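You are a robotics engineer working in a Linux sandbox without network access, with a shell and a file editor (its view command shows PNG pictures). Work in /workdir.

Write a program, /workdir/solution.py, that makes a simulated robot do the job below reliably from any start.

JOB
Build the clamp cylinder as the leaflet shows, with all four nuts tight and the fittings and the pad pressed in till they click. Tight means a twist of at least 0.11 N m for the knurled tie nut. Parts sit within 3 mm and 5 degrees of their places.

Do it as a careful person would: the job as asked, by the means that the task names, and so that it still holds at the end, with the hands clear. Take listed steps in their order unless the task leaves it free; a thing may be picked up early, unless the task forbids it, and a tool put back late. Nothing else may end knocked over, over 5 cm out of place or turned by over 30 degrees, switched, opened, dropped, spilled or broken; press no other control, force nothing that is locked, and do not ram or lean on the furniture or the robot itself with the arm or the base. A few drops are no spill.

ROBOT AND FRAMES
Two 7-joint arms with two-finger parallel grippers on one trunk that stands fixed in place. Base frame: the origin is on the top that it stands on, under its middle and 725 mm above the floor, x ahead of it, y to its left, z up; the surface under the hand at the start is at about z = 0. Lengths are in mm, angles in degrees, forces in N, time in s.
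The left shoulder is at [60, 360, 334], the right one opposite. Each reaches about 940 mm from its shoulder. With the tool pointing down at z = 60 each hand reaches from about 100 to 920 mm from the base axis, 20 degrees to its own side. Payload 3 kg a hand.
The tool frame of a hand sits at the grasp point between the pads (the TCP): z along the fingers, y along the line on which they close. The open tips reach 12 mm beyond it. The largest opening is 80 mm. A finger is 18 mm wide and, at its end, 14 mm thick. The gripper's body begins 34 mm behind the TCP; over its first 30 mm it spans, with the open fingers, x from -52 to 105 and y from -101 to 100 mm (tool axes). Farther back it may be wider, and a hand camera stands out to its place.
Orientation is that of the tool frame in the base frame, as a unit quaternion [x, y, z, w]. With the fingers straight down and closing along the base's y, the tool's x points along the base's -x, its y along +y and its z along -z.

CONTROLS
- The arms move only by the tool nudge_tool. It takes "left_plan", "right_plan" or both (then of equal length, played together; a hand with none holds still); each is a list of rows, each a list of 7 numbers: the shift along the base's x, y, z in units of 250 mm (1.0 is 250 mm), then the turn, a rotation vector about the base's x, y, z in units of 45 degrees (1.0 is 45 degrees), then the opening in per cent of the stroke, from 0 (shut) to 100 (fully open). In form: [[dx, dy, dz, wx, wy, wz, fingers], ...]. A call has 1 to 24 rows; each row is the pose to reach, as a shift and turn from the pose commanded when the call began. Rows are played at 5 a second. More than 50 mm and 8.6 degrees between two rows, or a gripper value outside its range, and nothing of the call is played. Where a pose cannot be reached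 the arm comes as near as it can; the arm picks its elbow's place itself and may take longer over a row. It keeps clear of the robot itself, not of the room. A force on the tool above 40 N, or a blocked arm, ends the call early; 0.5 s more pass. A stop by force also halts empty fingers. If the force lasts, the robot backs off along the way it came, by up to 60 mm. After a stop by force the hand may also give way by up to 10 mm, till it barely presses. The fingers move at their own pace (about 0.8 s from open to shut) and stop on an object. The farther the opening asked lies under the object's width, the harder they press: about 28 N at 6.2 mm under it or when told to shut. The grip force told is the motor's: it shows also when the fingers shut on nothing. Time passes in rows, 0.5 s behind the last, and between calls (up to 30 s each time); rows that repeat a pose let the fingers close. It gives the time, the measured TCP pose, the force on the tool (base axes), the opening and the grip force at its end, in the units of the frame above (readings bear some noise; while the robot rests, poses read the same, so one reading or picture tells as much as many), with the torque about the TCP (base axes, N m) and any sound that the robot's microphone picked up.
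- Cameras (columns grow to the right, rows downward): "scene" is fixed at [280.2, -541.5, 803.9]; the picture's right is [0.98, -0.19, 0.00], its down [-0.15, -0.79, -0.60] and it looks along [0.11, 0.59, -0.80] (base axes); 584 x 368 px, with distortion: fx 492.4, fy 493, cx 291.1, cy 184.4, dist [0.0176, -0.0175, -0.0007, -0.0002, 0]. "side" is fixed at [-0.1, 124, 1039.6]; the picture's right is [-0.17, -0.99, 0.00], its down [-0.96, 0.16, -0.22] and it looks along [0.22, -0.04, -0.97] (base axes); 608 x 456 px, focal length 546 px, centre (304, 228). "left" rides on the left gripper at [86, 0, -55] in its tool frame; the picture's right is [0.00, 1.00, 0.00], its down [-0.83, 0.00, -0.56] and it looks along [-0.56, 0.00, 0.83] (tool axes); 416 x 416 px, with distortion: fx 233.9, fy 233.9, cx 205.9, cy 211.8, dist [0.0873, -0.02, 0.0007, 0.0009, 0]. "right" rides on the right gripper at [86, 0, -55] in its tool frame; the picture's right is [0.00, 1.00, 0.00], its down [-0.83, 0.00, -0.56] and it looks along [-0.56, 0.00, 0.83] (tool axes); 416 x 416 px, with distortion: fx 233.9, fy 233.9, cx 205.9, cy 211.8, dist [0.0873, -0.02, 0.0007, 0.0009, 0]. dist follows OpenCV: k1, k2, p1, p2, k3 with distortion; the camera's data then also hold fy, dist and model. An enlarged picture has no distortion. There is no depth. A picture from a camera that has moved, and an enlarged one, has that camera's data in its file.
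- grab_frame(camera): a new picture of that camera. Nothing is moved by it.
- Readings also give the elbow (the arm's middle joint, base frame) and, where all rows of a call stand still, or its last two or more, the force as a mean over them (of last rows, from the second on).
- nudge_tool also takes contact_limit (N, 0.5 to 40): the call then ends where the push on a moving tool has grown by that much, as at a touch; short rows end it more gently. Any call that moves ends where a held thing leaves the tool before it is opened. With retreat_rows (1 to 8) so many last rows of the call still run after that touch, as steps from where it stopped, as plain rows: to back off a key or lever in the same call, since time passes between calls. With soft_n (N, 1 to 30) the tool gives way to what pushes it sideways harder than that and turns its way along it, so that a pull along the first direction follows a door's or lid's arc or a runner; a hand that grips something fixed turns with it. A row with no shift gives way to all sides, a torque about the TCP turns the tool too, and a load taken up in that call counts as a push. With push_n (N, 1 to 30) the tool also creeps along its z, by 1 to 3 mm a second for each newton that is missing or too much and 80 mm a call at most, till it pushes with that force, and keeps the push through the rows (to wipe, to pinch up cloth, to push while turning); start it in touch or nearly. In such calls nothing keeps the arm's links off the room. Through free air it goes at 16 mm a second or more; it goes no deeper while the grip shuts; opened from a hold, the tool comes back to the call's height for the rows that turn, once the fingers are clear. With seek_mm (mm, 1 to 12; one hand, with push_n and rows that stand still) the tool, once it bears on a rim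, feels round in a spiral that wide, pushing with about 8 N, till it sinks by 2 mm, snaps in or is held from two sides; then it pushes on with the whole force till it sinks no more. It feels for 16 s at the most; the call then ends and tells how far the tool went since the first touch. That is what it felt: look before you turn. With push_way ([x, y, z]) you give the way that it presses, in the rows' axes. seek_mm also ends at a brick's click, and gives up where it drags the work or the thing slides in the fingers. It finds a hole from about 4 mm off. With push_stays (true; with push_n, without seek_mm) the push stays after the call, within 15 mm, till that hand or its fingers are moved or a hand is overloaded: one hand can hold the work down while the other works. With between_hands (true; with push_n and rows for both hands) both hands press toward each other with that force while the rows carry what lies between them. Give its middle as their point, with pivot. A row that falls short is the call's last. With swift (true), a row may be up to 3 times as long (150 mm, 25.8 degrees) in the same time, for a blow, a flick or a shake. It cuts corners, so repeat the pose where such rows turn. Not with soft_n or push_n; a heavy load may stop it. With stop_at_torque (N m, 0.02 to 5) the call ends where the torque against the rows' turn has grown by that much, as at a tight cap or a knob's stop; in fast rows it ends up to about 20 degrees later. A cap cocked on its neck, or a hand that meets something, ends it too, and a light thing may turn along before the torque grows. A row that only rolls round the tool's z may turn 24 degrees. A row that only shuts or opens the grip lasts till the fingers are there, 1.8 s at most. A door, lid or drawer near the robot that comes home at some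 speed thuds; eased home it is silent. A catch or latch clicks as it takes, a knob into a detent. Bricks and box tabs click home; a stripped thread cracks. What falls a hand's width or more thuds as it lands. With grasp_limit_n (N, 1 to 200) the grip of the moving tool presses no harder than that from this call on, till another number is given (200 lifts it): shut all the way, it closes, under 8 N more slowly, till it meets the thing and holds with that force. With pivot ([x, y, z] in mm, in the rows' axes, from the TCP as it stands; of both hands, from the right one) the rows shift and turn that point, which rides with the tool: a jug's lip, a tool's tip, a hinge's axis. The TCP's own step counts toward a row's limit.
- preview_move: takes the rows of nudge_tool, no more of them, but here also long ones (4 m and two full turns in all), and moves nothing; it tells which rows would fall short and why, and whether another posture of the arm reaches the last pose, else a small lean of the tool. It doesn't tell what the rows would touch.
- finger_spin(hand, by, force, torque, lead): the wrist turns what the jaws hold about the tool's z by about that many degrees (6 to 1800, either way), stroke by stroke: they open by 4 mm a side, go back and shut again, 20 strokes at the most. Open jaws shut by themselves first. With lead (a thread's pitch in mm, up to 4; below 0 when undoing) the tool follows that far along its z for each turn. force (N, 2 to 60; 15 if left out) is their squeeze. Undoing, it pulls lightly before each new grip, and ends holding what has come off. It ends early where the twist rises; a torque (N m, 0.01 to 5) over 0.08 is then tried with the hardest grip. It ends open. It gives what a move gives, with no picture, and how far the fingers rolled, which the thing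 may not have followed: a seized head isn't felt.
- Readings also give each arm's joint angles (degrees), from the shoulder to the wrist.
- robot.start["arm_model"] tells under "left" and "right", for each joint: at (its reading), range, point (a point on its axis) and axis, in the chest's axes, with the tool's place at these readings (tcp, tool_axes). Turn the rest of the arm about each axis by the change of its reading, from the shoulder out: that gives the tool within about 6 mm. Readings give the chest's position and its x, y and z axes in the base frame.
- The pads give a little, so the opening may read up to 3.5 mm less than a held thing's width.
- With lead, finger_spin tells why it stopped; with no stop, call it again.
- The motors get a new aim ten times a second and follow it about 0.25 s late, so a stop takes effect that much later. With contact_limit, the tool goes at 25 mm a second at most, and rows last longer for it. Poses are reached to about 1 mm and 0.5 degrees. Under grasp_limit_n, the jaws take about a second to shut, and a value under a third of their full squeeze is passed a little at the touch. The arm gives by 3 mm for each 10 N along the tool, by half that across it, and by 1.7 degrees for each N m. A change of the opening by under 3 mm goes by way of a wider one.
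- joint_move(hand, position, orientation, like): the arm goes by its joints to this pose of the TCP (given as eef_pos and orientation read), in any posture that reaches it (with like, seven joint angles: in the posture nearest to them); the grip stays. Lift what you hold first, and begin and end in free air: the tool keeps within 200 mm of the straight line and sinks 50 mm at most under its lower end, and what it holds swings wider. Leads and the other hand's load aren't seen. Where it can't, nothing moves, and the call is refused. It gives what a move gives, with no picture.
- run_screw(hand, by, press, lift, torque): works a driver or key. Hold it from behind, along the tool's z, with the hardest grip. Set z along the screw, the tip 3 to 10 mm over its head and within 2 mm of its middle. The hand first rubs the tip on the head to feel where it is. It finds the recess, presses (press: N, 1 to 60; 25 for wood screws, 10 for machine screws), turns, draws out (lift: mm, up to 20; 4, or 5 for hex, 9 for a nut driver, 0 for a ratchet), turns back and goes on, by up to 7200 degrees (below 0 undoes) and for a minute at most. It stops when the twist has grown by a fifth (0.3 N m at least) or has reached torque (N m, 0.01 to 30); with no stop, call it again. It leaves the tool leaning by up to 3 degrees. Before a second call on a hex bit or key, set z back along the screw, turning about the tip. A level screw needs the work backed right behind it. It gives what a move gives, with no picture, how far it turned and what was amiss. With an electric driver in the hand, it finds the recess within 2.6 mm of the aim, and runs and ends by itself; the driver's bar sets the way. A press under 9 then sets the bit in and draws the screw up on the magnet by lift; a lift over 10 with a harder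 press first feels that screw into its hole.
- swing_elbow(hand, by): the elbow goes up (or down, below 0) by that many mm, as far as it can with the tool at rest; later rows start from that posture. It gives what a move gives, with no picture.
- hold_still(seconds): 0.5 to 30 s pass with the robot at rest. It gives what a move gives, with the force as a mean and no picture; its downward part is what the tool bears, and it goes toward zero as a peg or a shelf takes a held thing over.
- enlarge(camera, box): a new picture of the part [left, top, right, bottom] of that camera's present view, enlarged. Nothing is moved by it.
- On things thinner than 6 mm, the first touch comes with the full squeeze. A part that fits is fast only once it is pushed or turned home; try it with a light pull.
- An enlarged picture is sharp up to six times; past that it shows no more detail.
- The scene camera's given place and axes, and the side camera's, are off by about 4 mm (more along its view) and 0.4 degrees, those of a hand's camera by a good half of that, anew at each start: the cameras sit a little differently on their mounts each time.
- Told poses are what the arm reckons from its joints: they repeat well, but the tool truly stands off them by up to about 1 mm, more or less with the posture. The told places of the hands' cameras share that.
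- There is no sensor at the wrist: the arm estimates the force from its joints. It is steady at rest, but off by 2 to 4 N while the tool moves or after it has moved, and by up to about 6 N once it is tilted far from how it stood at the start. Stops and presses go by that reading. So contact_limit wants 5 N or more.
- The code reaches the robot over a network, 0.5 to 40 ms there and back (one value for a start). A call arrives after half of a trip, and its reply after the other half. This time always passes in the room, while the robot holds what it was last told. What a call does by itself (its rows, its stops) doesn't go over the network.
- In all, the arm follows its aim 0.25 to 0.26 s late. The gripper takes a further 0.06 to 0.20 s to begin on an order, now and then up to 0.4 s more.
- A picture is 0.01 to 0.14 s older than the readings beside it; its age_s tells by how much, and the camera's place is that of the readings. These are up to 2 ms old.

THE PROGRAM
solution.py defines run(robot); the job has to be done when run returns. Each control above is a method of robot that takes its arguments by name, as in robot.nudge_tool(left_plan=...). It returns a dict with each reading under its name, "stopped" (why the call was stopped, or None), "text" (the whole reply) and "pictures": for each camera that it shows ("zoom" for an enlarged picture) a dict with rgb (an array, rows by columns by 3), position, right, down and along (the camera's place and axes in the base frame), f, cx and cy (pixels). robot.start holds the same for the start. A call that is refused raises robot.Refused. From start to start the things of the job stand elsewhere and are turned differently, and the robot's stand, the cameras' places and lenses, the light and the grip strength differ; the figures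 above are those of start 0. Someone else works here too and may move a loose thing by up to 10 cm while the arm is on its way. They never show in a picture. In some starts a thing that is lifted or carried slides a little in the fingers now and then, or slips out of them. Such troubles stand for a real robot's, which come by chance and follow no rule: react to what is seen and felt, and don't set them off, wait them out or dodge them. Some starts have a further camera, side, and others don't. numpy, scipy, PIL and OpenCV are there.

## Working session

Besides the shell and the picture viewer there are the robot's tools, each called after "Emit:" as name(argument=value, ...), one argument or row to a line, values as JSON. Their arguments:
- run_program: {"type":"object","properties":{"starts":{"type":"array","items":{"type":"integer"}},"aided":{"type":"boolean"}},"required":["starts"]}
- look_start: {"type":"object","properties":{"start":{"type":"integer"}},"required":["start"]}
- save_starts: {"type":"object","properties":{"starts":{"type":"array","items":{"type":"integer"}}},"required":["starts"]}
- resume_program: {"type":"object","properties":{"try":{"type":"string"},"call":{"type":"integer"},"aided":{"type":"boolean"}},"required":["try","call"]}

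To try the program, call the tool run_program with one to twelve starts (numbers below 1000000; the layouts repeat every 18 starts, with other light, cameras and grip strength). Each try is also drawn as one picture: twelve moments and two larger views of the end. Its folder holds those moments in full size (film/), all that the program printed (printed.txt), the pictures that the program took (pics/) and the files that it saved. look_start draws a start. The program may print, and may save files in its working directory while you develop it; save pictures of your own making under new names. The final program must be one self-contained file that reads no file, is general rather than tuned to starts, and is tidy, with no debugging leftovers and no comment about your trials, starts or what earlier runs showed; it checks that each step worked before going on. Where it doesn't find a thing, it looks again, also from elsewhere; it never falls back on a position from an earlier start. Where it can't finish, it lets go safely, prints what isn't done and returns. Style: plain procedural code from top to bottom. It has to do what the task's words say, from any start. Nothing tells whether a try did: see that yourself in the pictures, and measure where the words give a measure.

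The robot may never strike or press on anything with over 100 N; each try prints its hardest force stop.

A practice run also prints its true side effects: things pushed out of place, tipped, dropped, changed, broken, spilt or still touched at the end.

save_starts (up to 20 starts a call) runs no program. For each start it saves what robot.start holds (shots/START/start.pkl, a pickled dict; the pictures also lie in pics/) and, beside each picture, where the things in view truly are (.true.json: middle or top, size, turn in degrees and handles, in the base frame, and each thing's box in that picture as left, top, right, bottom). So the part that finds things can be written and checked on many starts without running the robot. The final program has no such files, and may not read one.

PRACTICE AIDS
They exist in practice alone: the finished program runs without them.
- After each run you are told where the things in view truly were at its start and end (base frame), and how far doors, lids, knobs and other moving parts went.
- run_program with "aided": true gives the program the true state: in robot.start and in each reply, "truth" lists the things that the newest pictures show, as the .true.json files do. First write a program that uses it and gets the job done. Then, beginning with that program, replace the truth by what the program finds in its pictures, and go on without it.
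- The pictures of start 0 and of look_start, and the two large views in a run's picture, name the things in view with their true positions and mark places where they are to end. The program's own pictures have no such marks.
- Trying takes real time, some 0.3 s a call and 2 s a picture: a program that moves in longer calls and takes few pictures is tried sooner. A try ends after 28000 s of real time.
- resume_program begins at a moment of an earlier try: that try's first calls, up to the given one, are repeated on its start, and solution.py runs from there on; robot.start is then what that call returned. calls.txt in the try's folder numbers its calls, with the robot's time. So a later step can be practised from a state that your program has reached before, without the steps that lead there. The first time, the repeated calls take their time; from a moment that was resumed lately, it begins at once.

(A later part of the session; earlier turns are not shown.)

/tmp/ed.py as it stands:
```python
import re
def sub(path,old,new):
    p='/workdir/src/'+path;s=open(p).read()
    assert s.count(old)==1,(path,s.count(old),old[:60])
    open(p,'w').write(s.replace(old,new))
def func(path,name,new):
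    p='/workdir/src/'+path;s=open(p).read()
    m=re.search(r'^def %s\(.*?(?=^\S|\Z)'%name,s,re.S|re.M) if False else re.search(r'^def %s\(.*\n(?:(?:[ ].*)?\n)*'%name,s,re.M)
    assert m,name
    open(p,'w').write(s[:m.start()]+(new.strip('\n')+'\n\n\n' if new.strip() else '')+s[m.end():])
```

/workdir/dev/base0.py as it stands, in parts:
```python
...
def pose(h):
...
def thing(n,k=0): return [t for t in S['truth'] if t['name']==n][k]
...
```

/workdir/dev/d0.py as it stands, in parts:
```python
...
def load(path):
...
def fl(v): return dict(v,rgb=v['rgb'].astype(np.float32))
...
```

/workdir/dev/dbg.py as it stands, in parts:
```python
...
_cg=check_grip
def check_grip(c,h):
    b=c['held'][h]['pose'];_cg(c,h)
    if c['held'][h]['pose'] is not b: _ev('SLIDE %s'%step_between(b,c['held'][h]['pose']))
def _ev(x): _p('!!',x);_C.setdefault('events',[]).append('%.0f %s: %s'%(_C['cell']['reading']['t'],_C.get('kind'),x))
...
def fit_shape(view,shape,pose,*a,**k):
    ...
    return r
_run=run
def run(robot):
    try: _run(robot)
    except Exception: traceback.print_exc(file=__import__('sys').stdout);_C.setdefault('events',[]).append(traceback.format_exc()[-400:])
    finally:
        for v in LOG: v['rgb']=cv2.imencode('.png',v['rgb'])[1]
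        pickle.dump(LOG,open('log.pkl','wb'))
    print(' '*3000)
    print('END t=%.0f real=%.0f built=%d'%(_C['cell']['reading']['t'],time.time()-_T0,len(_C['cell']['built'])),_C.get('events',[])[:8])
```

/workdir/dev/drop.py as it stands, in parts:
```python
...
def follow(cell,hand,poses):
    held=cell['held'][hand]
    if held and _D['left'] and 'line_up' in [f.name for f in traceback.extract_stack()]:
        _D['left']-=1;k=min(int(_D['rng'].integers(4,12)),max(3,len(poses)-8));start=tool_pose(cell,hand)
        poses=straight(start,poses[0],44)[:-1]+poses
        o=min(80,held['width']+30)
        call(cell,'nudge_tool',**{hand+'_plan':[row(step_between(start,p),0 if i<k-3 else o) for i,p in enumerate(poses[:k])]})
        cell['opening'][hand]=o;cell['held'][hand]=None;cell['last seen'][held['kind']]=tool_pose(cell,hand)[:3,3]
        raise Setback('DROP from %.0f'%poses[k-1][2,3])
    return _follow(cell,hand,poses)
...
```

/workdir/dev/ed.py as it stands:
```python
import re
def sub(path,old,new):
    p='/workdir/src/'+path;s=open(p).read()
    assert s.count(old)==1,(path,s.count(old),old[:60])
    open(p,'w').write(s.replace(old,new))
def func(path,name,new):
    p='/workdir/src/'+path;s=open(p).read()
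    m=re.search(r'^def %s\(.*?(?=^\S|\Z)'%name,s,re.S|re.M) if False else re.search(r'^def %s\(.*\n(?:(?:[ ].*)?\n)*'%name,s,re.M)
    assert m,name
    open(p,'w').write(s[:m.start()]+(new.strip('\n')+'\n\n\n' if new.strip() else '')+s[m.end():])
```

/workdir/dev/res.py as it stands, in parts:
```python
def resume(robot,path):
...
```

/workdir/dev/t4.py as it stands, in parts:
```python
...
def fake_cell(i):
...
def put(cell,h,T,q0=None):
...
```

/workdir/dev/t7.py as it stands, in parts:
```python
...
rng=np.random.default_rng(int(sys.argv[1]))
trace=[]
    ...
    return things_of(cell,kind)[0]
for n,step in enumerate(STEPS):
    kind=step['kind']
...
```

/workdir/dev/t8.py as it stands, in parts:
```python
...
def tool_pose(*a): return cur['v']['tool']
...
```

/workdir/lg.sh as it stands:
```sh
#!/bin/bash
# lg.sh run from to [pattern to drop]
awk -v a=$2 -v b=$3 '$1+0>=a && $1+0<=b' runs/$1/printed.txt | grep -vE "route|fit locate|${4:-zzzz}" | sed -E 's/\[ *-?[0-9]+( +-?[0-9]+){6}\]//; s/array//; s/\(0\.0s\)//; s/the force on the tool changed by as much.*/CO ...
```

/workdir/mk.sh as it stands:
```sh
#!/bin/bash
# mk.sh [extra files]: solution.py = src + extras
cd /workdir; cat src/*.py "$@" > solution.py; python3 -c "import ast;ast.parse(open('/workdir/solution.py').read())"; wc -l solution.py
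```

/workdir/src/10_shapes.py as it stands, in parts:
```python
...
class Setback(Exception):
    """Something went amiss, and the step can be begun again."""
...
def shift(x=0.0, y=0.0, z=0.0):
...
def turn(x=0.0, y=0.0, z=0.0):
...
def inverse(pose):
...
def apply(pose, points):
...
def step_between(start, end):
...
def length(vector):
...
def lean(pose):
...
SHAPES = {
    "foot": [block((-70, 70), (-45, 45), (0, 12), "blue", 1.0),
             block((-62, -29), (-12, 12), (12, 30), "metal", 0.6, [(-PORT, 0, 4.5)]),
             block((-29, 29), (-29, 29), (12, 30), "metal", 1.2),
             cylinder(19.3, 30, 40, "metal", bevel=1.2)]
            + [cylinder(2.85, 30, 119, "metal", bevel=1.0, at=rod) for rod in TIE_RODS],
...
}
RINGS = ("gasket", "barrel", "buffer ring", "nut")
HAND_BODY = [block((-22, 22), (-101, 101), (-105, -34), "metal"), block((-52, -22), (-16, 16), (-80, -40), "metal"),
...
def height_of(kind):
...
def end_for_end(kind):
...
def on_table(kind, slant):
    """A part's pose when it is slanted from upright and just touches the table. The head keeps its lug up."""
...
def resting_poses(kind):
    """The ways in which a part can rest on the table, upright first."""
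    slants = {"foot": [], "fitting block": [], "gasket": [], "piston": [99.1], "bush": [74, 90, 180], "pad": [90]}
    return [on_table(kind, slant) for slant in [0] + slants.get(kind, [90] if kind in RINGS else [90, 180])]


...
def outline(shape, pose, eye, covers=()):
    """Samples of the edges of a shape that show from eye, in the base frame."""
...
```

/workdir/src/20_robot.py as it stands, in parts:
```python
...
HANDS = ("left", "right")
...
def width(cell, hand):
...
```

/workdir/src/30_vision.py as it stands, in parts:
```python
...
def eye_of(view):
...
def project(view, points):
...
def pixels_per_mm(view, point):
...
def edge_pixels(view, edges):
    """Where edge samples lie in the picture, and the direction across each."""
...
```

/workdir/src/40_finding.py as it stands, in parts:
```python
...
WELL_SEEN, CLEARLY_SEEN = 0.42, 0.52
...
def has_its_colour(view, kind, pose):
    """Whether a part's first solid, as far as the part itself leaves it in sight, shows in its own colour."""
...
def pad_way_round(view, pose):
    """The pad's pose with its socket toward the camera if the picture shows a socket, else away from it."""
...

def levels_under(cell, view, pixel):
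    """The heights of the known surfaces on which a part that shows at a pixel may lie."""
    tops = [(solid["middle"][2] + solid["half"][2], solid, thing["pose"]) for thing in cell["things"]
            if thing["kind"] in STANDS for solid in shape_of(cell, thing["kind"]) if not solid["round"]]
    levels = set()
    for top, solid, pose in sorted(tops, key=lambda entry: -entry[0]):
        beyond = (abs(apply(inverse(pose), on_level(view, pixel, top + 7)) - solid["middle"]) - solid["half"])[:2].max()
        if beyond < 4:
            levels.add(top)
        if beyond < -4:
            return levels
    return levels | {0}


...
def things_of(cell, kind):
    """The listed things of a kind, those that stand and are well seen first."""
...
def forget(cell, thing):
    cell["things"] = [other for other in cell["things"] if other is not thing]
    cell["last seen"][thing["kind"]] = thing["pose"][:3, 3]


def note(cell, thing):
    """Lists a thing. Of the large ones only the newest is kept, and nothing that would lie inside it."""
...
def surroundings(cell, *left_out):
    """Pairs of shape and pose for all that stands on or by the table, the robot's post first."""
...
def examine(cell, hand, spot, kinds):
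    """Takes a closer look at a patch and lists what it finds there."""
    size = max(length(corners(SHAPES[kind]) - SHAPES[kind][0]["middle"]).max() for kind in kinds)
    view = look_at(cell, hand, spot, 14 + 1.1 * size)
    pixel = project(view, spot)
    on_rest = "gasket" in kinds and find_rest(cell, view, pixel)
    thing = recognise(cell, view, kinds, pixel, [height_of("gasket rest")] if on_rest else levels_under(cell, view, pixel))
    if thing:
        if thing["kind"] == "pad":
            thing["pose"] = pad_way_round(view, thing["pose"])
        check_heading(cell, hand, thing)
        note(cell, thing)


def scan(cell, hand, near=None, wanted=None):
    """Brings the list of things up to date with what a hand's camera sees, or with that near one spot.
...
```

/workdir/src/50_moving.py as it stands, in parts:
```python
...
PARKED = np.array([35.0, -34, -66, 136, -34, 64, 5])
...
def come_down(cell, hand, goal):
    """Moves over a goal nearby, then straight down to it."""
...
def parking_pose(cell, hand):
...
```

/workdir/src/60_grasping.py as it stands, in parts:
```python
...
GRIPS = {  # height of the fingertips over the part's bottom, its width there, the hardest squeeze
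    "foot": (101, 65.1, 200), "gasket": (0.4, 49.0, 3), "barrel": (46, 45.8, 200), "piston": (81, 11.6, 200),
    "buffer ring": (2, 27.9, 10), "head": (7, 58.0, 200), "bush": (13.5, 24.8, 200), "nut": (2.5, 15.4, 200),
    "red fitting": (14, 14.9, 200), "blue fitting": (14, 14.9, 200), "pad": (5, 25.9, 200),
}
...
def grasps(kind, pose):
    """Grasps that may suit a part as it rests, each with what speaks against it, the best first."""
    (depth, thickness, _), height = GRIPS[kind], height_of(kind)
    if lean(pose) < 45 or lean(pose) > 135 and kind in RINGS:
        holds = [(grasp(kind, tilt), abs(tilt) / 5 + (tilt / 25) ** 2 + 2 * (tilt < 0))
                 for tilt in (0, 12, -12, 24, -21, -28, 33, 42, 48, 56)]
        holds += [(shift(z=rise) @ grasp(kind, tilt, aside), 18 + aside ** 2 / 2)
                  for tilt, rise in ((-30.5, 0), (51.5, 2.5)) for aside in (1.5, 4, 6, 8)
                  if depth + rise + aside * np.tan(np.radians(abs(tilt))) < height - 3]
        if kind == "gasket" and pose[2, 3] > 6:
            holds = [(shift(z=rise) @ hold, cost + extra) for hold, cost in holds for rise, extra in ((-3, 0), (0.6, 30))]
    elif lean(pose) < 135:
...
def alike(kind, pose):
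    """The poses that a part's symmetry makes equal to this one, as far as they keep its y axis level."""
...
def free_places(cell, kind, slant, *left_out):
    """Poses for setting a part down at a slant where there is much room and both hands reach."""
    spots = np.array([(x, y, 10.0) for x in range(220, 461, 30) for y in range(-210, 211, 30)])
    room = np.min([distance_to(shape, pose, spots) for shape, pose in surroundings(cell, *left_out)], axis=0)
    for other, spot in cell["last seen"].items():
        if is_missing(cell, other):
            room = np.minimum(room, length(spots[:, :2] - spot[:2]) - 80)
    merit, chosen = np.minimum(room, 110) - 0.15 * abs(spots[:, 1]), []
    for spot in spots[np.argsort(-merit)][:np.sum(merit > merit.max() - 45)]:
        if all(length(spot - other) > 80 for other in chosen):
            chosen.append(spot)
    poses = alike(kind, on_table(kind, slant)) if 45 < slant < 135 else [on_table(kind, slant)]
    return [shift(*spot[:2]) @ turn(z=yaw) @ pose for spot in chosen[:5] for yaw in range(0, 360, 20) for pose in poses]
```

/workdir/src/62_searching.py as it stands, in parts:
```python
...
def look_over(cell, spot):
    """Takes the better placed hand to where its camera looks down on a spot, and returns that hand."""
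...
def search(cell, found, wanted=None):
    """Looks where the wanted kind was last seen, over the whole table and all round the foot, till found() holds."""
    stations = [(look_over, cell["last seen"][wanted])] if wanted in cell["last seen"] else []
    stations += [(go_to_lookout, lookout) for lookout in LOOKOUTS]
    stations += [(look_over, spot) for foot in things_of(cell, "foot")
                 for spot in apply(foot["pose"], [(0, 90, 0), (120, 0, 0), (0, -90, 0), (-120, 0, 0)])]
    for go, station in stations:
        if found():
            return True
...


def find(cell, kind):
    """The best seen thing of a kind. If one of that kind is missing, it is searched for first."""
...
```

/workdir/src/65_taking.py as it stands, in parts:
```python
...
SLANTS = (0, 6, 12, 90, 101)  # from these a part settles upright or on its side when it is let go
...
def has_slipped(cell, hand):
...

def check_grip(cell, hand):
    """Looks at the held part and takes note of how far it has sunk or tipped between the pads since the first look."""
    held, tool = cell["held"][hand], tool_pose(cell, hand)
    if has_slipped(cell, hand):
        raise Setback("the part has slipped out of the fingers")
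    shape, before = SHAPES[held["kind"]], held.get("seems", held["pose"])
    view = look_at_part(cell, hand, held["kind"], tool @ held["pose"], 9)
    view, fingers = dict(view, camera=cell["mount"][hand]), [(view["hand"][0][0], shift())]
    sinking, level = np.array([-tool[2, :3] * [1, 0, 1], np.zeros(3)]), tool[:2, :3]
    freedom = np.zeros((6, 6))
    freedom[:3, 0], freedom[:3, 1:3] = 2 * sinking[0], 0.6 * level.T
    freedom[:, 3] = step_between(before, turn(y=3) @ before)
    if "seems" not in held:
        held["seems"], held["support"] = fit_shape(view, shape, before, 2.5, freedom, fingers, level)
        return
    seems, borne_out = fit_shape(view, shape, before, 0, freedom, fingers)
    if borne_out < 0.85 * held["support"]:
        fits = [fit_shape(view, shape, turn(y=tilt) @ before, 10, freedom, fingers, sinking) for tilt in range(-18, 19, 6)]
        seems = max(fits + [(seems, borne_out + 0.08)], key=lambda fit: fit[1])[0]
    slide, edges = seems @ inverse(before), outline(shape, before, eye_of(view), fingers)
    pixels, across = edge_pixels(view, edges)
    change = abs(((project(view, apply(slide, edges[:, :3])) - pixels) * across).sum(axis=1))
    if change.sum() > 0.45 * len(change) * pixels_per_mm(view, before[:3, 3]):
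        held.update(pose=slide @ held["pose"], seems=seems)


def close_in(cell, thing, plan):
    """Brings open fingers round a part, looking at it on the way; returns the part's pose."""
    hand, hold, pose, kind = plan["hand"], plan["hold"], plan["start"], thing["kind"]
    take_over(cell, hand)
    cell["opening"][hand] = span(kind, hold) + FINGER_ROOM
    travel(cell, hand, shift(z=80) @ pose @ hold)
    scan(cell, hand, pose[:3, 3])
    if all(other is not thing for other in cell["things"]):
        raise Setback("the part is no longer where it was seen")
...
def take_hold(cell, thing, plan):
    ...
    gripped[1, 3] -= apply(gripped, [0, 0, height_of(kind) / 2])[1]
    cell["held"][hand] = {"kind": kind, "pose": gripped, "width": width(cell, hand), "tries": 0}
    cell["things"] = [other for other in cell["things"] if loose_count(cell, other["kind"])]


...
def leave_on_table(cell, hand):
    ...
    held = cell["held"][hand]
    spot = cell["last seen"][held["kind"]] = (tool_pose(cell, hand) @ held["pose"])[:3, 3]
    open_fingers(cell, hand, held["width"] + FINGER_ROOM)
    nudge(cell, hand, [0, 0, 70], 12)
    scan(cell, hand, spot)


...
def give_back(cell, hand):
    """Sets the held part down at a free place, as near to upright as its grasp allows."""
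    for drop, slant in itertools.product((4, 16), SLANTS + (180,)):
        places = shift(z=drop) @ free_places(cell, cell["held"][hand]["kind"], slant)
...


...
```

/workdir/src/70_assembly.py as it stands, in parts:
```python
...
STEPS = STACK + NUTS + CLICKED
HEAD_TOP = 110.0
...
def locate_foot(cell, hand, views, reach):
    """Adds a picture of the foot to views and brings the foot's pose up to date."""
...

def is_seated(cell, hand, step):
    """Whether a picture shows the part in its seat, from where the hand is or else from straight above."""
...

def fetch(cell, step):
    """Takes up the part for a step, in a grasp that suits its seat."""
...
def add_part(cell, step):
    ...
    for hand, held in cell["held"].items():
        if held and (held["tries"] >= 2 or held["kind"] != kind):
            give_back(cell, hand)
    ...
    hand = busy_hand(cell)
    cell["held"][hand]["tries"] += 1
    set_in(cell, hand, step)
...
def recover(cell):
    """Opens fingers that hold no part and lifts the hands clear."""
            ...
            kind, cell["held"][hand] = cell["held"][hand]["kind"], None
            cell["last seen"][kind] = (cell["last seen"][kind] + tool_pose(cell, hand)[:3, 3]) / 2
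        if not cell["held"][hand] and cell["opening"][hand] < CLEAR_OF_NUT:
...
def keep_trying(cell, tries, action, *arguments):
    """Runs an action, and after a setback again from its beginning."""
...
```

```bash
cd /workdir && python - <<'E'
exec(open('dev/ed.py').read())
sub('10_shapes.py','RINGS = ("gasket", "barrel", "buffer ring", "nut")','RINGS = ("gasket", "barrel", "buffer ring")  # these fit either way up')
sub('10_shapes.py','''    slants = {"foot": [], "fitting block": [], "gasket": [], "piston": [99.1], "bush": [74, 90, 180], "pad": [90]}
    return [on_table(kind, slant) for slant in [0] + slants.get(kind, [90] if kind in RINGS else [90, 180])]''',
'''    slants = {"foot": [], "fitting block": [], "gasket": [], "piston": [99.1], "bush": [74, 90, 180],
              "head": [90, 180], "red fitting": [90, 180], "blue fitting": [90, 180]}
    return [on_table(kind, slant) for slant in [0] + slants.get(kind, [90])]''')
sub('10_shapes.py','"""The ways in which a part can rest on the table, upright first."""','"""The ways in which a part can rest on the table that differ in outline, upright first."""')
sub('40_finding.py','cell["last seen"][thing["kind"]] = thing["pose"][:3, 3]','cell["last seen"][thing["kind"]] = thing["pose"]')
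sub('40_finding.py','def levels_under(','''def nut_way_round(cell, pose):
    """A nut's ends look alike. It is taken to point as it last did at that place, or else upward."""
    last = cell["last seen"].get("nut", shift())
    way = last[:3, 2] * (length((last - pose)[:2, 3]) < 60) + [0, 0, 0.3]
    return max((pose, pose @ end_for_end("nut")), key=lambda pose: pose[:3, 2] @ way)


def levels_under(''')
sub('40_finding.py','''            thing["pose"] = pad_way_round(view, thing["pose"])
''','''            thing["pose"] = pad_way_round(view, thing["pose"])
        if thing["kind"] == "nut":
            thing["pose"] = nut_way_round(cell, thing["pose"])
''')
sub('60_grasping.py','''    (depth, thickness, _), height = GRIPS[kind], height_of(kind)
    if lean(pose) < 45 or''','''    if kind == "nut" and lean(pose) > 135:
        return [(end_for_end(kind) @ hold, cost) for hold, cost in grasps(kind, pose @ end_for_end(kind))]
    (depth, thickness, _), height = GRIPS[kind], height_of(kind)
    if lean(pose) < 45 or''')
sub('60_grasping.py','''    for other, spot in cell["last seen"].items():''','''    for other, last in cell["last seen"].items():''')
sub('60_grasping.py','length(spots[:, :2] - spot[:2]) - 80)','length(spots[:, :2] - last[:2, 3]) - 80)')
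sub('62_searching.py','(look_over, cell["last seen"][wanted])','(look_over, cell["last seen"][wanted][:3, 3])')
sub('65_taking.py','"width": width(cell, hand), "tries": 0}','"width": width(cell, hand), "tries left": 2}')
sub('65_taking.py','''    spot = cell["last seen"][held["kind"]] = (tool_pose(cell, hand) @ held["pose"])[:3, 3]''','''    pose = cell["last seen"][held["kind"]] = tool_pose(cell, hand) @ held["pose"]''')
sub('65_taking.py','''    scan(cell, hand, spot)
''','''    scan(cell, hand, pose[:3, 3])
''')
sub('70_assembly.py','(held["tries"] >= 2 or held["kind"] != kind)','(held["tries left"] == 0 or held["kind"] != kind)')
sub('70_assembly.py','cell["held"][hand]["tries"] += 1','cell["held"][hand]["tries left"] -= 1')
sub('70_assembly.py','''            cell["last seen"][kind] = (cell["last seen"][kind] + tool_pose(cell, hand)[:3, 3]) / 2''',
'''            carried = (tool_pose(cell, hand) - cell["last seen"][kind])[:3, 3]
            cell["last seen"][kind] = shift(*carried / 2) @ cell["last seen"][kind]''')
func('65_taking.py','check_grip','''
def check_grip(cell, hand):
    """Looks how far the held part has sunk or tipped between the pads since the first look, and takes note of it.

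    Tells whether its pose is still known well enough to set it in.
    """
    held, tool = cell["held"][hand], tool_pose(cell, hand)
    if has_slipped(cell, hand):
        raise Setback("the part has slipped out of the fingers")
    shape, before = SHAPES[held["kind"]], held.get("seems", held["pose"])
    view = look_at_part(cell, hand, held["kind"], tool @ held["pose"], 9)
    view, fingers = dict(view, camera=cell["mount"][hand]), [(view["hand"][0][0], shift())]
    sinking, level = np.array([-tool[2, :3] * [1, 0, 1], np.zeros(3)]), tool[:2, :3]
    freedom = np.zeros((6, 6))
    freedom[:3, 0], freedom[:3, 1:3] = 2 * sinking[0], 0.6 * level.T
    freedom[:, 3] = step_between(before, turn(y=3) @ before)
    if "seems" not in held:
        held["seems"], held["support"] = fit_shape(view, shape, before, 2.5, freedom, fingers, level)
        return True
    seems, borne_out = fit_shape(view, shape, before, 0, freedom, fingers)
    if borne_out < 0.85 * held["support"]:
        fits = [fit_shape(view, shape, turn(y=tilt) @ before, 10, freedom, fingers, sinking) for tilt in range(-30, 31, 6)]
        seems, borne_out = max(fits + [(seems, borne_out + 0.08)], key=lambda fit: fit[1])
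    slide, edges = seems @ inverse(before), outline(shape, before, eye_of(view), fingers)
    pixels, across = edge_pixels(view, edges)
    change = abs(((project(view, apply(slide, edges[:, :3])) - pixels) * across).sum(axis=1))
    recognised = borne_out > 0.8 * WELL_SEEN
    if recognised and change.sum() > 0.45 * len(change) * pixels_per_mm(view, before[:3, 3]):
        held.update(pose=slide @ held["pose"], seems=seems)
    return recognised and lean(slide) < 10
''')
sub('65_taking.py','itertools.product((4, 16), SLANTS + (180,)):','itertools.product((4, 16), sorted(SLANTS + (25, 40, 180))):')
sub('70_assembly.py','''    check_grip(cell, hand)
    come_down(cell, hand, shift(z=over + 8)''','''    if not check_grip(cell, hand):
        held["tries left"] = 0
        raise Setback("the part has tipped in the fingers")
    come_down(cell, hand, shift(z=over + 8)''')
func('70_assembly.py','is_seated','''
def shows_on_foot(cell, view, kind, pose):
    """How well a picture bears out the newest part at a pose. Black parts show faint edges, so their colour counts too."""
    shape, covers = SHAPES[kind], view["hand"] + surroundings(dict(cell, built=cell["built"][:-1]))
    if len(outline(shape, pose, eye_of(view), covers)) < 0.3 * len(outline(shape, pose, eye_of(view))):
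        return 0.0
    borne_out = fit_shape(view, shape, pose, 1, (1, 1, 0.3, 0, 0, 2), covers)[1]
    if shape[0]["colour"] == "black":
        borne_out += 0.12 if has_its_colour(view, kind, pose) else -0.12
    return borne_out


def check_thread(cell, view, seat):
    """A nut that is upside down misses the thread and slides down its rod. It then counts as a loose part again."""
    on_head = seat @ shift(z=HEAD_TOP - cell["built"][-1]["at"][2])
    if shows_on_foot(cell, view, "nut", on_head) > max(CLEARLY_SEEN, shows_on_foot(cell, view, "nut", seat)):
        cell["built"].pop()
        note(cell, {"kind": "nut", "pose": on_head @ end_for_end("nut"), "support": 1.0})
        raise Setback("the nut has not caught the thread")


def is_seated(cell, hand, step):
    """Whether a picture shows the part in its seat, from where the hand is or else from above."""
    for second_look in (False, True):
        try:
            if second_look:
                hand = look_over(cell, apply(find(cell, "foot")["pose"], step["at"]))
            seat = locate_foot(cell, hand, [], 8) @ shift(*step["at"])
        except Setback:
            continue
        view = look_at_part(cell, hand, step["kind"], seat, 12)
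        if step["kind"] == "nut":
            check_thread(cell, view, seat)
        if shows_on_foot(cell, view, step["kind"], seat) > WELL_SEEN:
            return True
    return False
''')
E
sed -i "s/cell\['last seen'\]\[held\['kind'\]\]=tool_pose(cell,hand)\[:3,3\]/cell['last seen'][held['kind']]=tool_pose(cell,hand)@held['pose']/" dev/drop.py
python - <<'E'
p='/workdir/dev/dbg.py';s=open(p).read()
s=s.replace("b=c['held'][h]['pose'];_cg(c,h)\n    if c['held'][h]['pose'] is not b: _ev('SLIDE %s'%step_between(b,c['held'][h]['pose']))","b=c['held'][h]['pose'];r=_cg(c,h)\n    if c['held'][h]['pose'] is not b: _ev('SLIDE %s'%step_between(b,c['held'][h]['pose']))\n    return r")
s=s.replace("    print(' '*3000)\n","    print(' '*1500)\n")
s=s.replace("_run=run\n","_print=print\ndef print(*a,**k):\n    if a and isinstance(a[0],str) and a[0][:4] in('A nu','The ','Not '): _C.setdefault('events',[]).insert(0,a[0])\n    _print(*a,**k)\n_run=run\n")
open(p,'w').write(s)
E
cat > dev/t15.py <<'E'
# replays the seat check and the grip check on logged pictures
exec(open('/workdir/dev/d0.py').read())
import collections
P=collections.defaultdict(list)
for r in sorted(glob.glob('runs/%s/log.pkl'%sys.argv[1])):
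    L=pickle.load(open(r,'rb'))
    for v in L:
        by=v['by']
        if 'is_seated' in by and 'scan' not in by and 'locate_foot' not in by:
            v['rgb']=cv2.imdecode(v['rgb'],1);v=fl(v);st=v['built'][-1];k=st['kind']
            cell={'things':v['things'],'built':v['built'],'arm':{}}
            seat=things_of(cell,'foot')[0]['pose']@shift(*st['at'])
            s=round(100*shows_on_foot(cell,v,k,seat))
            P[k].append((s,round(100*shows_on_foot(cell,v,k,seat@shift(z=-6)))) if k=='nut' else s)
        elif 'check_grip' in by and 'seems' in v['held']:
            v['rgb']=cv2.imdecode(v['rgb'],1);v=fl(v);h=v['side'];held=dict(v['held']);b=held['pose']
            look_at_part=lambda *a:v;tool_pose=lambda *a:v['tool'];has_slipped=lambda *a:False
            ok=check_grip({'held':{h:held},'mount':{h:inverse(v['tool'])@v['camera']}},h)
            if not ok or held['pose'] is not b: print(r,v['n'],held['kind'],ok,step_between(b,held['pose']))
for k in P: print(k,sorted(P[k])[:22 if k=='nut' else 10])
print(sorted(b for a,b in P['nut'] if a>b)[-5:])
E
time python dev/t15.py '03[0-5]*'
```

```text
runs/030_start24/log.pkl 192 nut True [-0.37 -0.05  1.27  0.    0.31 -0.  ]
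runs/031_start79/log.pkl 186 nut True [-0.66  0.06  1.62 -0.    0.38  0.  ]
runs/033_start75/log.pkl 170 nut True [ 0.49  0.04  7.32 -0.   -0.22 -0.  ]
runs/033_start76/log.pkl 44 gasket True [ 0.41 -0.04  0.53  0.    2.74  0.  ]
runs/033_start78/log.pkl 120 head False [0. 0. 0. 0. 0. 0.]
runs/034_start103/log.pkl 479 pad True [ 0.24 -0.04 -2.83  0.    7.52 -0.  ]
runs/034_start96/log.pkl 200 nut True [0.11 0.   2.35 0.   0.01 0.  ]
runs/035_start122/log.pkl 72 buffer ring False [ 6.36  0.27 -1.76  0.   27.87 -0.  ]
gasket [42, 67, 70, 70, 73, 73, 73, 73, 75, 75]
barrel [34, 54, 59, 60, 61, 64, 65, 65, 65, 65]
piston [43, 43, 44, 45, 46, 46, 46, 46, 47, 47]
buffer ring [0, 0, 0, 0, 27, 29, 38, 38, 40, 42]
head [59, 60, 62, 65, 66, 67, 67, 69, 70, 70]
bush [57, 59, 60, 60, 61, 61, 61, 62, 62, 63]
nut [(28, 76), (29, 72), (29, 72), (29, 74), (30, 68), (30, 69), (31, 75), (32, 73), (32, 78), (33, 76), (46, 78), (47, 75), (48, 77), (49, 76), (58, 48), (66, 30), (68, 45), (68, 53), (69, 32), (69, 35), (70, 28), (70, 46)]
blue fitting [59, 62, 63, 63, 65, 65, 65, 65, 66, 67]
pad [45, 48, 51, 51, 52, 52, 54, 55, 57, 59]
red fitting [61, 73, 74, 74, 75, 78, 79, 79, 80, 80]
[53, 53, 54, 68, 70]
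real	0m29.489s
user	0m29.128s
sys	0m0.512s
```

```bash
cd /workdir && python - <<'E'
exec(open('dev/ed.py').read())
sub('70_assembly.py','> max(CLEARLY_SEEN, shows_on_foot(cell, view, "nut", seat)):','> max(WELL_SEEN, shows_on_foot(cell, view, "nut", seat)) + 0.12:')
E
cat > dev/t16.py <<'E'
exec(open('/workdir/dev/t7.py').read().split("for n,step in")[0])
for lay in map(int,sys.argv[2:]):
    n=6+int(rng.integers(4));cell=fake_cell(lay);cell['built']=[dict(s,at=s['at']-[0,0,6*(s['kind']=='nut')]) for s in STEPS[:n]];step=STEPS[n]
    cell['things']=[t for t in cell['things'] if t['kind'] not in [s['kind'] for s in STEPS[:n+1]]]
    for h in HANDS: put(cell,h,parking_pose(cell,h),PARKED)
    P=things_of(cell,'foot')[0]['pose']@shift(*step['at'][:2],110)@end_for_end('nut')
    cell['things'].append({'kind':'nut','pose':P,'support':1});trace.clear();t=time.time()
    try: fetch(cell,step);res='ok'
    except Setback as e: res='FAIL'
    print('L%d'%lay,n,res,' '.join(trace),'%.0fs'%(time.time()-t),flush=True)
E
export OMP_NUM_THREADS=1 OPENBLAS_NUM_THREADS=1; (timeout 550 python dev/t16.py 1 0 2 4 6 8 10 16 > /tmp/a.txt 2>&1 & timeout 550 python dev/t16.py 2 1 3 5 7 9 11 13 > /tmp/b.txt 2>&1; wait; cat /tmp/a.txt /tmp/b.txt)
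```

```text
L0 7 ok l-124/c40 ->101 l-41/c48 ->6 l12/c21 12s
L2 8 ok l-124/c40 ->101 l-41/c47 ->6 l12/c21 11s
L4 9 ok r150/c43 ->101 r-41/c23 ->6 r-12/c25 12s
L6 9 ok l-124/c40 ->101 l-41/c50 ->6 l12/c21 12s
L8 6 ok l-124/c40 ->101 l-41/c42 ->6 l-0/c18 12s
L10 6 ok r150/c46 ->101 l-41/c24 ->6 l12/c25 12s
L16 9 ok l-124/c42 ->101 r-41/c25 ->6 r-0/c17 11s
L1 9 ok r150/c41 ->101 r-41/c24 ->6 r-0/c18 12s
L3 7 ok l-124/c42 ->101 l-41/c34 ->6 l12/c23 11s
L5 6 ok r-124/c45 ->101 l-41/c27 ->6 l-0/c17 12s
L7 7 ok r150/c47 ->101 l-41/c27 ->6 l24/c24 12s
L9 7 ok l-124/c40 ->101 l-41/c47 ->6 l-0/c17 12s
L11 9 ok l-124/c40 ->101 l-41/c53 ->6 l12/c20 12s
L13 7 ok r-124/c40 ->101 l-41/c31 ->6 l-0/c19 12s
```

```bash
cd /workdir && cat >> dev/res.py <<'E'
def upgrade(cell):
    cell['last seen']={k:(v if v.ndim==2 else shift(*v)) for k,v in cell['last seen'].items()};return cell
E
cat > dev/e36.py <<'E'
def _run(robot):
    cell=upgrade(resume(robot,'035_start114/cell_584.pkl'))
    try: is_seated(cell,'right',STEPS[9])
    except Setback: recover(cell)
    keep_trying(cell,6,do_step,9)
E
./mk.sh dev/dbg.py dev/res.py dev/e36.py
```

```text
2122 solution.py
```

Emit:
resume_program(
  try="035_start114",
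  call=518,
  aided=true,
)

```text
start 114: the program ran to its end; ended at 1108 s after 149 calls; force stops 0; side effects: none; picture: runs/037_start114/film.png
truly, at the start (base frame, mm): cylinder foot middle [194.0, 62.0, 60.0], turned -176.0 degrees; barrel gasket middle [222.0, 220.0, 14.0], turned -128.0 degrees; cylinder barrel middle [93.0, 155.0, 30.0], turned 106.0 degrees; piston middle [467.0, 220.0, 50.0], turned 88.0 degrees; buffer ring middle [407.0, 363.0, 5.0], turned 118.0 degrees; cylinder head middle [100.0, -195.0, 10.0], turned 139.0 degrees; rod bush middle [311.0, -150.0, 11.0], turned -91.0 degrees; knurled tie nut middle [355.0, -46.0, 7.0], turned -3.0 degrees; knurled tie nut middle [532.0, -112.0, 7.0], turned -99.0 degrees; knurled tie nut middle [217.0, -171.0, 7.0], turned -105.0 degrees; knurled tie nut middle [234.0, -96.0, 7.0], turned 94.0 degrees; red air fitting middle [550.0, -48.0, 16.0], turned -10.0 degrees; blue air fitting middle [368.0, 203.0, 16.0], turned 25.0 degrees; pressure pad middle [439.0, 34.0, 9.0], turned 38.0 degrees; fitting block middle [445.0, -150.0, 10.0], turned -90.0 degrees; cylinder leaflet middle [629.0, 250.0, 133.0], turned -90.0 degrees
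truly, at the end (base frame, mm): cylinder foot middle [194.0, 60.0, 60.0], turned -178.0 degrees; barrel gasket middle [194.0, 61.0, 32.0], turned -108.0 degrees; cylinder barrel middle [194.0, 60.0, 64.0], turned 115.0 degrees; piston middle [194.0, 60.0, 90.0], turned 112.0 degrees; cylinder head middle [178.0, 59.0, 100.0], turned -178.0 degrees; rod bush middle [194.0, 61.0, 109.0], turned 106.0 degrees; knurled tie nut middle [173.0, 39.0, 117.0], turned -6.0 degrees; knurled tie nut middle [215.0, 40.0, 117.0], turned 161.0 degrees; knurled tie nut middle [172.0, 81.0, 117.0], turned 177.0 degrees; knurled tie nut middle [214.0, 82.0, 117.0], turned 92.0 degrees; red air fitting middle [550.0, -48.0, 16.0], turned -10.0 degrees; blue air fitting middle [368.0, 203.0, 16.0], turned 25.0 degrees; pressure pad middle [439.0, 34.0, 9.0], turned 38.0 degrees; gasket rest middle [222.0, 220.0, 6.0], turned -128.0 degrees; fitting block middle [445.0, -150.0, 10.0], turned -90.0 degrees
4 r nudge 8  [215.1, 39.8, 125.0] F [0.0, -3.2, -0.4] w 14.5 20.3 [ 27   4  39 150  -7  25 -86]  
1099.5    #145 r nudge 7 {'stop_at_torque': 0.20999999999999994} [214.6, 40.2, 125.5] F [0.2, -0.2, 0.2] w 13.6 19.4 [ 29   4  38 150  -6  25 -64]  row 5 (right hand): the torque grew by the amount asked; the commanded pose is now the measured one
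1102.8    #146 r nudge 8  [215.1, 39.6, 125.6] F [0.4, -1.9, 0.0] w 14.5 19.9 [ 27   4  40 150  -6  25 -86]  
1105.5    #147 r nudge 7 {'stop_at_torque': 0.32999999999999996} [214.7, 40.9, 125.5] F [-0.2, -0.9, 0.0] w 14.2 19.6 [ 31   4  36 150  -6  25 -45]  row 7 (right hand): the torque grew by the amount asked; the commanded pose is now the measured one
1106.8    #148 r nudge 3  [214.9, 39.8, 125.3] F [1.2, -0.3, 0.7] w 20.3 0.1 [ 31   4  36 151  -6  25 -42]  
1108.1    #149 r nudge 4  [215.5, 40.2, 170.9] F [0.0, 0.1, 0.0] w 20.3 0.1 [ 31  -4  37 150   5  33 -51]  
                                                                                                                                                                                                                                                                                                                                                                                                                                                                                                                                                                                                                                                                                                                                                                                                                                                                                                                                                                                                                                                                                                                                                                                                                                                                                                                                                                                                                                                                                                                                                            
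END t=1108 real=563 built=10 ['833 None: the nut has not caught the thread']
```

```bash
cd /workdir && ./lg.sh 037_start114 0 2000 "recognise.*None|fit_in_views|fit find_rest|leaflet|fit centre" | grep -vE "nudge 2[12] " | cut -c1-130 | head -100
```

```text
 833.0 fit shows_on_foot v1 0.63 [ 1.1 -0.7 1.1 0. 0. -0. ]
 833.0 fit shows_on_foot v1 0.17 [ 1.1 -0.7 0.1 0. 0. -0. ]
 833.0 !! Setback in is_seated: the nut has not caught the thread
 833.0 add_part ========== nut call 2 real 3
 833.0 make_handy [214.8 41.9 122.8] h-177 l180
 833.0 plan_transfer None (1.4s)
 833.0 plan_transfer None (1.5s)
 833.0 plan_transfer ('left', 40, 'tilt 124', '[214.8 41.9 122.8] h-177 l180') (1.9s)
 845.8 #4 l joint 0 [429.8, 631.3, 299.9] F [-0.8, -0.2, 0.0] w 27.5 0.0 
 849.6 #5 l nudge 16 [217.9, 38.5, 204.2] F [1.2, 0.2, -1.7] w 27.5 0.1 
 851.8 #6 l joint 0 [217.8, 38.3, 204.2] F [1.1, -1.0, -3.6] w 27.5 0.0 
 851.8 fit close_in v3 0.68 [ 0.1 1. 0. -0. 0. -0. ]
 853.7 #9 l nudge 6 [217.1, 41.0, 143.2] F [2.1, -0.4, -0.4] w 27.5 0.1 
 853.7 fit close_in v4 0.60 [ 0.6 -0.1 0. 0. 0. -0. ]
 855.1 #11 l nudge 4 {'cl': 8} [218.6, 39.1, 124.3] F [1.6, 0.1, 3.7] w 27.5 0.1 
 856.2 #12 l nudge 2 [218.7, 38.8, 124.5] F [0.8, -0.8, 1.1] w 13.6 19.6 
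 856.2 forget nut 
 856.2 fit check_grip v5 0.55 [ 1.8 0.2 0.6 0. -1. 0. ]
 857.3 #14 l nudge 3 [218.5, 40.1, 153.6] F [0.9, -0.3, -1.7] w 13.6 20.2 
 857.3 put_down [ 250. -180. 10.] h160 l101
 863.7 #16 l joint 0 [250.6, -180.6, 95.3] F [0.2, -0.8, -1.2] w 13.3 19.8 
 863.7 fit check_grip v8 0.71 [ 2.5 -0.2 -2.4 -0. 5.9 -0. ]
 865.8 #20 l nudge 5 [251.0, -179.5, 40.6] F [1.1, -1.4, -0.9] w 13.3 19.8 
 868.8 #21 l nudge 11 {'cl': 6} [250.0, -180.4, 15.4] F [1.4, -2.5, -0.1] w 13.3 20.2 row 11: CONTACT
 870.2 #22 l nudge 1 [250.0, -180.4, 15.3] F [1.8, -2.4, -0.6] w 25.5 0.1 
 871.9 #23 l nudge 6 [250.3, -180.6, 85.3] F [0.8, 0.4, -1.5] w 25.5 0.1 
 871.9 recognise v10 ['nut', 'pad'] [0] -> ('nut', 0.63, '[ 253.3 -181.6 7.5] h159 l90') (0.8s)
 871.9 make_handy [ 253.3 -181.6 7.5] h159 l90
 871.9 plan_transfer None (3.9s)
 871.9 plan_transfer ('left', 27, 'tilt 41', '[ 253.3 -181.6 7.5] h159 l90') (1.3s)
 881.4 #27 l nudge 10 [234.4, -174.5, 96.6] F [-1.5, -1.9, -0.1] w 27.3 0.0 
 883.3 #28 l joint 0 [234.4, -174.5, 96.1] F [-1.6, -0.7, 0.0] w 27.3 0.0 
 883.3 fit close_in v13 0.59 [-0.4 0. 0. 0. 0. 0.3]
 884.9 #31 l nudge 5 [232.8, -174.1, 36.4] F [-2.1, -1.4, 1.4] w 27.3 0.0 
 884.9 fit close_in v14 0.58 [-0.2 -0. 0. -0. 0. 0.1]
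 886.5 #33 l nudge 5 {'cl': 8} [233.2, -174.3, 16.0] F [-1.7, -1.9, 0.1] w 27.3 0.0 
 887.6 #34 l nudge 2 [233.2, -174.3, 16.2] F [-1.8, -2.5, 0.8] w 13.0 20.3 
 887.6 forget nut 
 887.6 fit check_grip v15 0.61 [ 1.9 0.1 -0.5 0. 3.1 -0. ]
 888.8 #36 l nudge 3 [233.9, -174.1, 46.2] F [-1.5, -0.5, -1.6] w 13.0 20.2 
 888.8 put_down [ 250. -180. 0.6] h160 l6
 892.0 #37 l nudge 13 [255.8, -182.9, 102.7] F [1.4, -1.6, -2.4] w 13.0 20.0 
 893.7 #38 l joint 0 [255.4, -181.9, 102.5] F [0.9, -0.6, -1.7] w 13.0 20.3 
 893.7 fit check_grip v17 0.58 [-0. -0.1 0.2 -0. -0. -0. ]
 895.3 #41 l nudge 5 [256.7, -182.5, 48.6] F [1.0, -1.7, -0.5] w 13.0 20.1 
 898.0 #42 l nudge 11 {'cl': 6} [255.9, -182.2, 23.0] F [2.7, 0.2, -1.2] w 13.0 20.0 
 899.5 #43 l nudge 1 [256.0, -182.2, 23.1] F [2.1, -0.2, -2.1] w 24.9 0.1 
 901.3 #44 l nudge 6 [256.0, -182.4, 93.6] F [1.3, -0.9, -1.3] w 24.9 0.1 
 901.3 recognise v19 ['nut', 'pad'] [0] -> ('nut', 0.67, '[ 250.4 -179.5 0. ] h-0 l0') (0.1s)
 901.3 plan_transfer ('left', 18, 'tilt 0', '[ 250.4 -179.5 0. ] h-0 l0') (1.5s)
 905.2 #48 l nudge 6 [250.5, -179.1, 94.6] F [-0.3, 0.2, 1.1] w 27.8 0.0 
 905.2 fit close_in v22 0.67 [ 0.1 0.1 0. 0. 0. -0.1]
 907.0 #51 l nudge 6 [250.4, -179.5, 32.6] F [-0.4, 0.0, 0.4] w 27.8 0.0 
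 907.0 fit close_in v23 0.73 [ 0.1 -0.3 0. 0. 0. 0.2]
 908.4 #53 l nudge 4 {'cl': 8} [250.3, -179.5, 15.1] F [0.1, 1.7, 0.2] w 27.8 0.1 
 909.5 #54 l nudge 2 [250.3, -179.6, 14.6] F [-0.2, 1.4, -0.1] w 14.2 20.6 
 909.5 forget nut 
 909.5 fit check_grip v24 0.63 [ 0.2 0.1 0.1 -0. -1.5 -0. ]
 910.7 #56 l nudge 3 [250.0, -179.6, 44.9] F [1.3, 0.3, -0.2] w 14.2 19.6 
 910.7 vantage_near (([0., 0.]), np.float64(0.93)) (0.1s)
 913.6 #57 l nudge 7 [215.6, 41.4, 183.3] F [1.1, -0.5, 0.1] w 14.2 19.7 
 913.6 fit check_grip v26 0.55 [-0.1 -0. 0.1 0. 0. 0. ]
 915.3 #60 l nudge 4 [215.7, 43.1, 139.5] F [-0.5, -0.3, -0.8] w 14.2 20.0 
 917.2 #62 l nudge 1 [214.9, 42.3, 137.8] F [0.5, -1.8, -0.9] w 14.2 20.0 
 917.2 line_up [215.6 42.6 114.9] h143 l0 (12.2s)
 918.5 #63 l nudge 4 {'cl': 6} [214.8, 43.2, 134.0] F [0.5, 0.0, 1.5] w 14.2 20.0 row 3: CONTACT
 919.6 #64 l nudge 3 {'push_n': 9} [215.2, 41.9, 130.6] F [0.0, -3.9, 3.8] w 14.2 19.9 
 920.6 #65 l nudge 1 {'cl': 6} [215.2, 41.9, 130.6] F [0.9, -4.9, 0.8] w 14.2 19.5 row 1: CONTACT
 921.7 #66 l nudge 3 {'push_n': 9} [215.2, 41.9, 130.6] F [-0.6, -2.0, 9.1] w 14.2 20.0 
 924.9 #67 l nudge 3 {'push_n': 9, 'seek_mm': 3} [215.2, 41.8, 130.2] F [2.2, -1.4, 1.0] w 14.2 20.0 row 3: it sank and bears agai
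 924.9 lower want 0.0 got 0.7 off [-0.1 -0.9] (19.8s)
 926.3 #68 l nudge 1 [215.2, 41.8, 130.2] F [1.9, -1.8, 1.2] w 27.3 0.0 
 927.4 #69 l nudge 3 [214.9, 42.2, 175.3] F [0.6, -0.8, -1.3] w 27.3 0.0 
 927.4 fit shows_on_foot v29 0.19 [-0.9 0.8 -0.1 0. 0. 0. ]
 927.4 fit shows_on_foot v29 0.62 [ 0.4 -0.5 0.8 0. 0. -0. ]
 927.4 fit shows_on_foot v29 0.62 [ 0.4 -0.5 0.8 0. 0. -0. ]
 927.4 is_seated True (2.6s)
 927.4 go_to_nut ========== turning call 71 real 160
 933.5 #72 l nudge 24 [487.5, 458.0, 271.1] F [-0.9, -2.3, 1.1] w 27.3 0.1 
 935.6 #73 l nudge 8 [430.0, 631.1, 300.6] F [0.7, -0.2, -1.0] w 27.3 0.0 
 937.5 #74 l joint 0 [429.5, 631.9, 300.4] F [-0.5, 0.4, 0.0] w 27.3 0.0 
 939.6 #75 r joint 0 [429.5, -630.7, 300.4] F [1.6, -1.0, 1.9] w 27.5 0.1 
 946.4 #77 r joint 0 [215.6, 42.4, 183.7] F [1.7, -1.4, 1.5] w 22.6 0.1 
 947.8 #79 r nudge 3 [214.8, 42.0, 148.3] F [1.6, -1.2, 1.1] w 22.6 0.1 
 949.2 #81 r nudge 2 [214.9, 42.1, 132.7] F [1.6, -0.3, 2.0] w 22.6 0.1 
 949.2 go_to_nut ('right', np.float64(46.0), np.float64(0.0)) (22.2s)
 950.8 #82 r nudge 3 [215.8, 41.7, 131.8] F [1.7, -1.5, 1.1] w 20.3 0.0 
 950.8 centre_on_nut gap 6.17 axis [214.9 41.8 108.8] (1.0s)
 956.0 centre_on_nut gap 5.10 axis [215.1 41.8 108.8] (1.0s)
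 960.7 centre_on_nut gap 5.19 axis [215.1 41.4 108.8] (0.8s)
 965.9 centre_on_nut gap 4.32 axis [215.1 41.4 108.8] (0.9s)
 970.6 centre_on_nut gap 4.00 axis [215.1 41.4 108.8] (0.8s)
 975.8 centre_on_nut gap 3.27 axis [215.2 41.4 108.8] (0.8s)
 980.5 centre_on_nut gap 3.19 axis [215.2 41.4 108.8] (1.3s)
 985.7 centre_on_nut gap 2.33 axis [215.3 41.4 108.8] (0.8s)
 990.5 centre_on_nut gap 2.19 axis [215.3 41.2 108.8] (0.8s)
 995.8 centre_on_nut gap 1.13 axis [215.1 41.2 108.8] (0.8s)
1000.6 centre_on_nut gap 0.80 axis [215.2 40.8 108.8] (0.8s)
1005.9 centre_on_nut gap 0.55 axis [215.2 40.8 108.8] (0.8s)
1010.7 centre_on_nut gap 0.16 axis [215.2 40.8 108.8] (0.9s)
```

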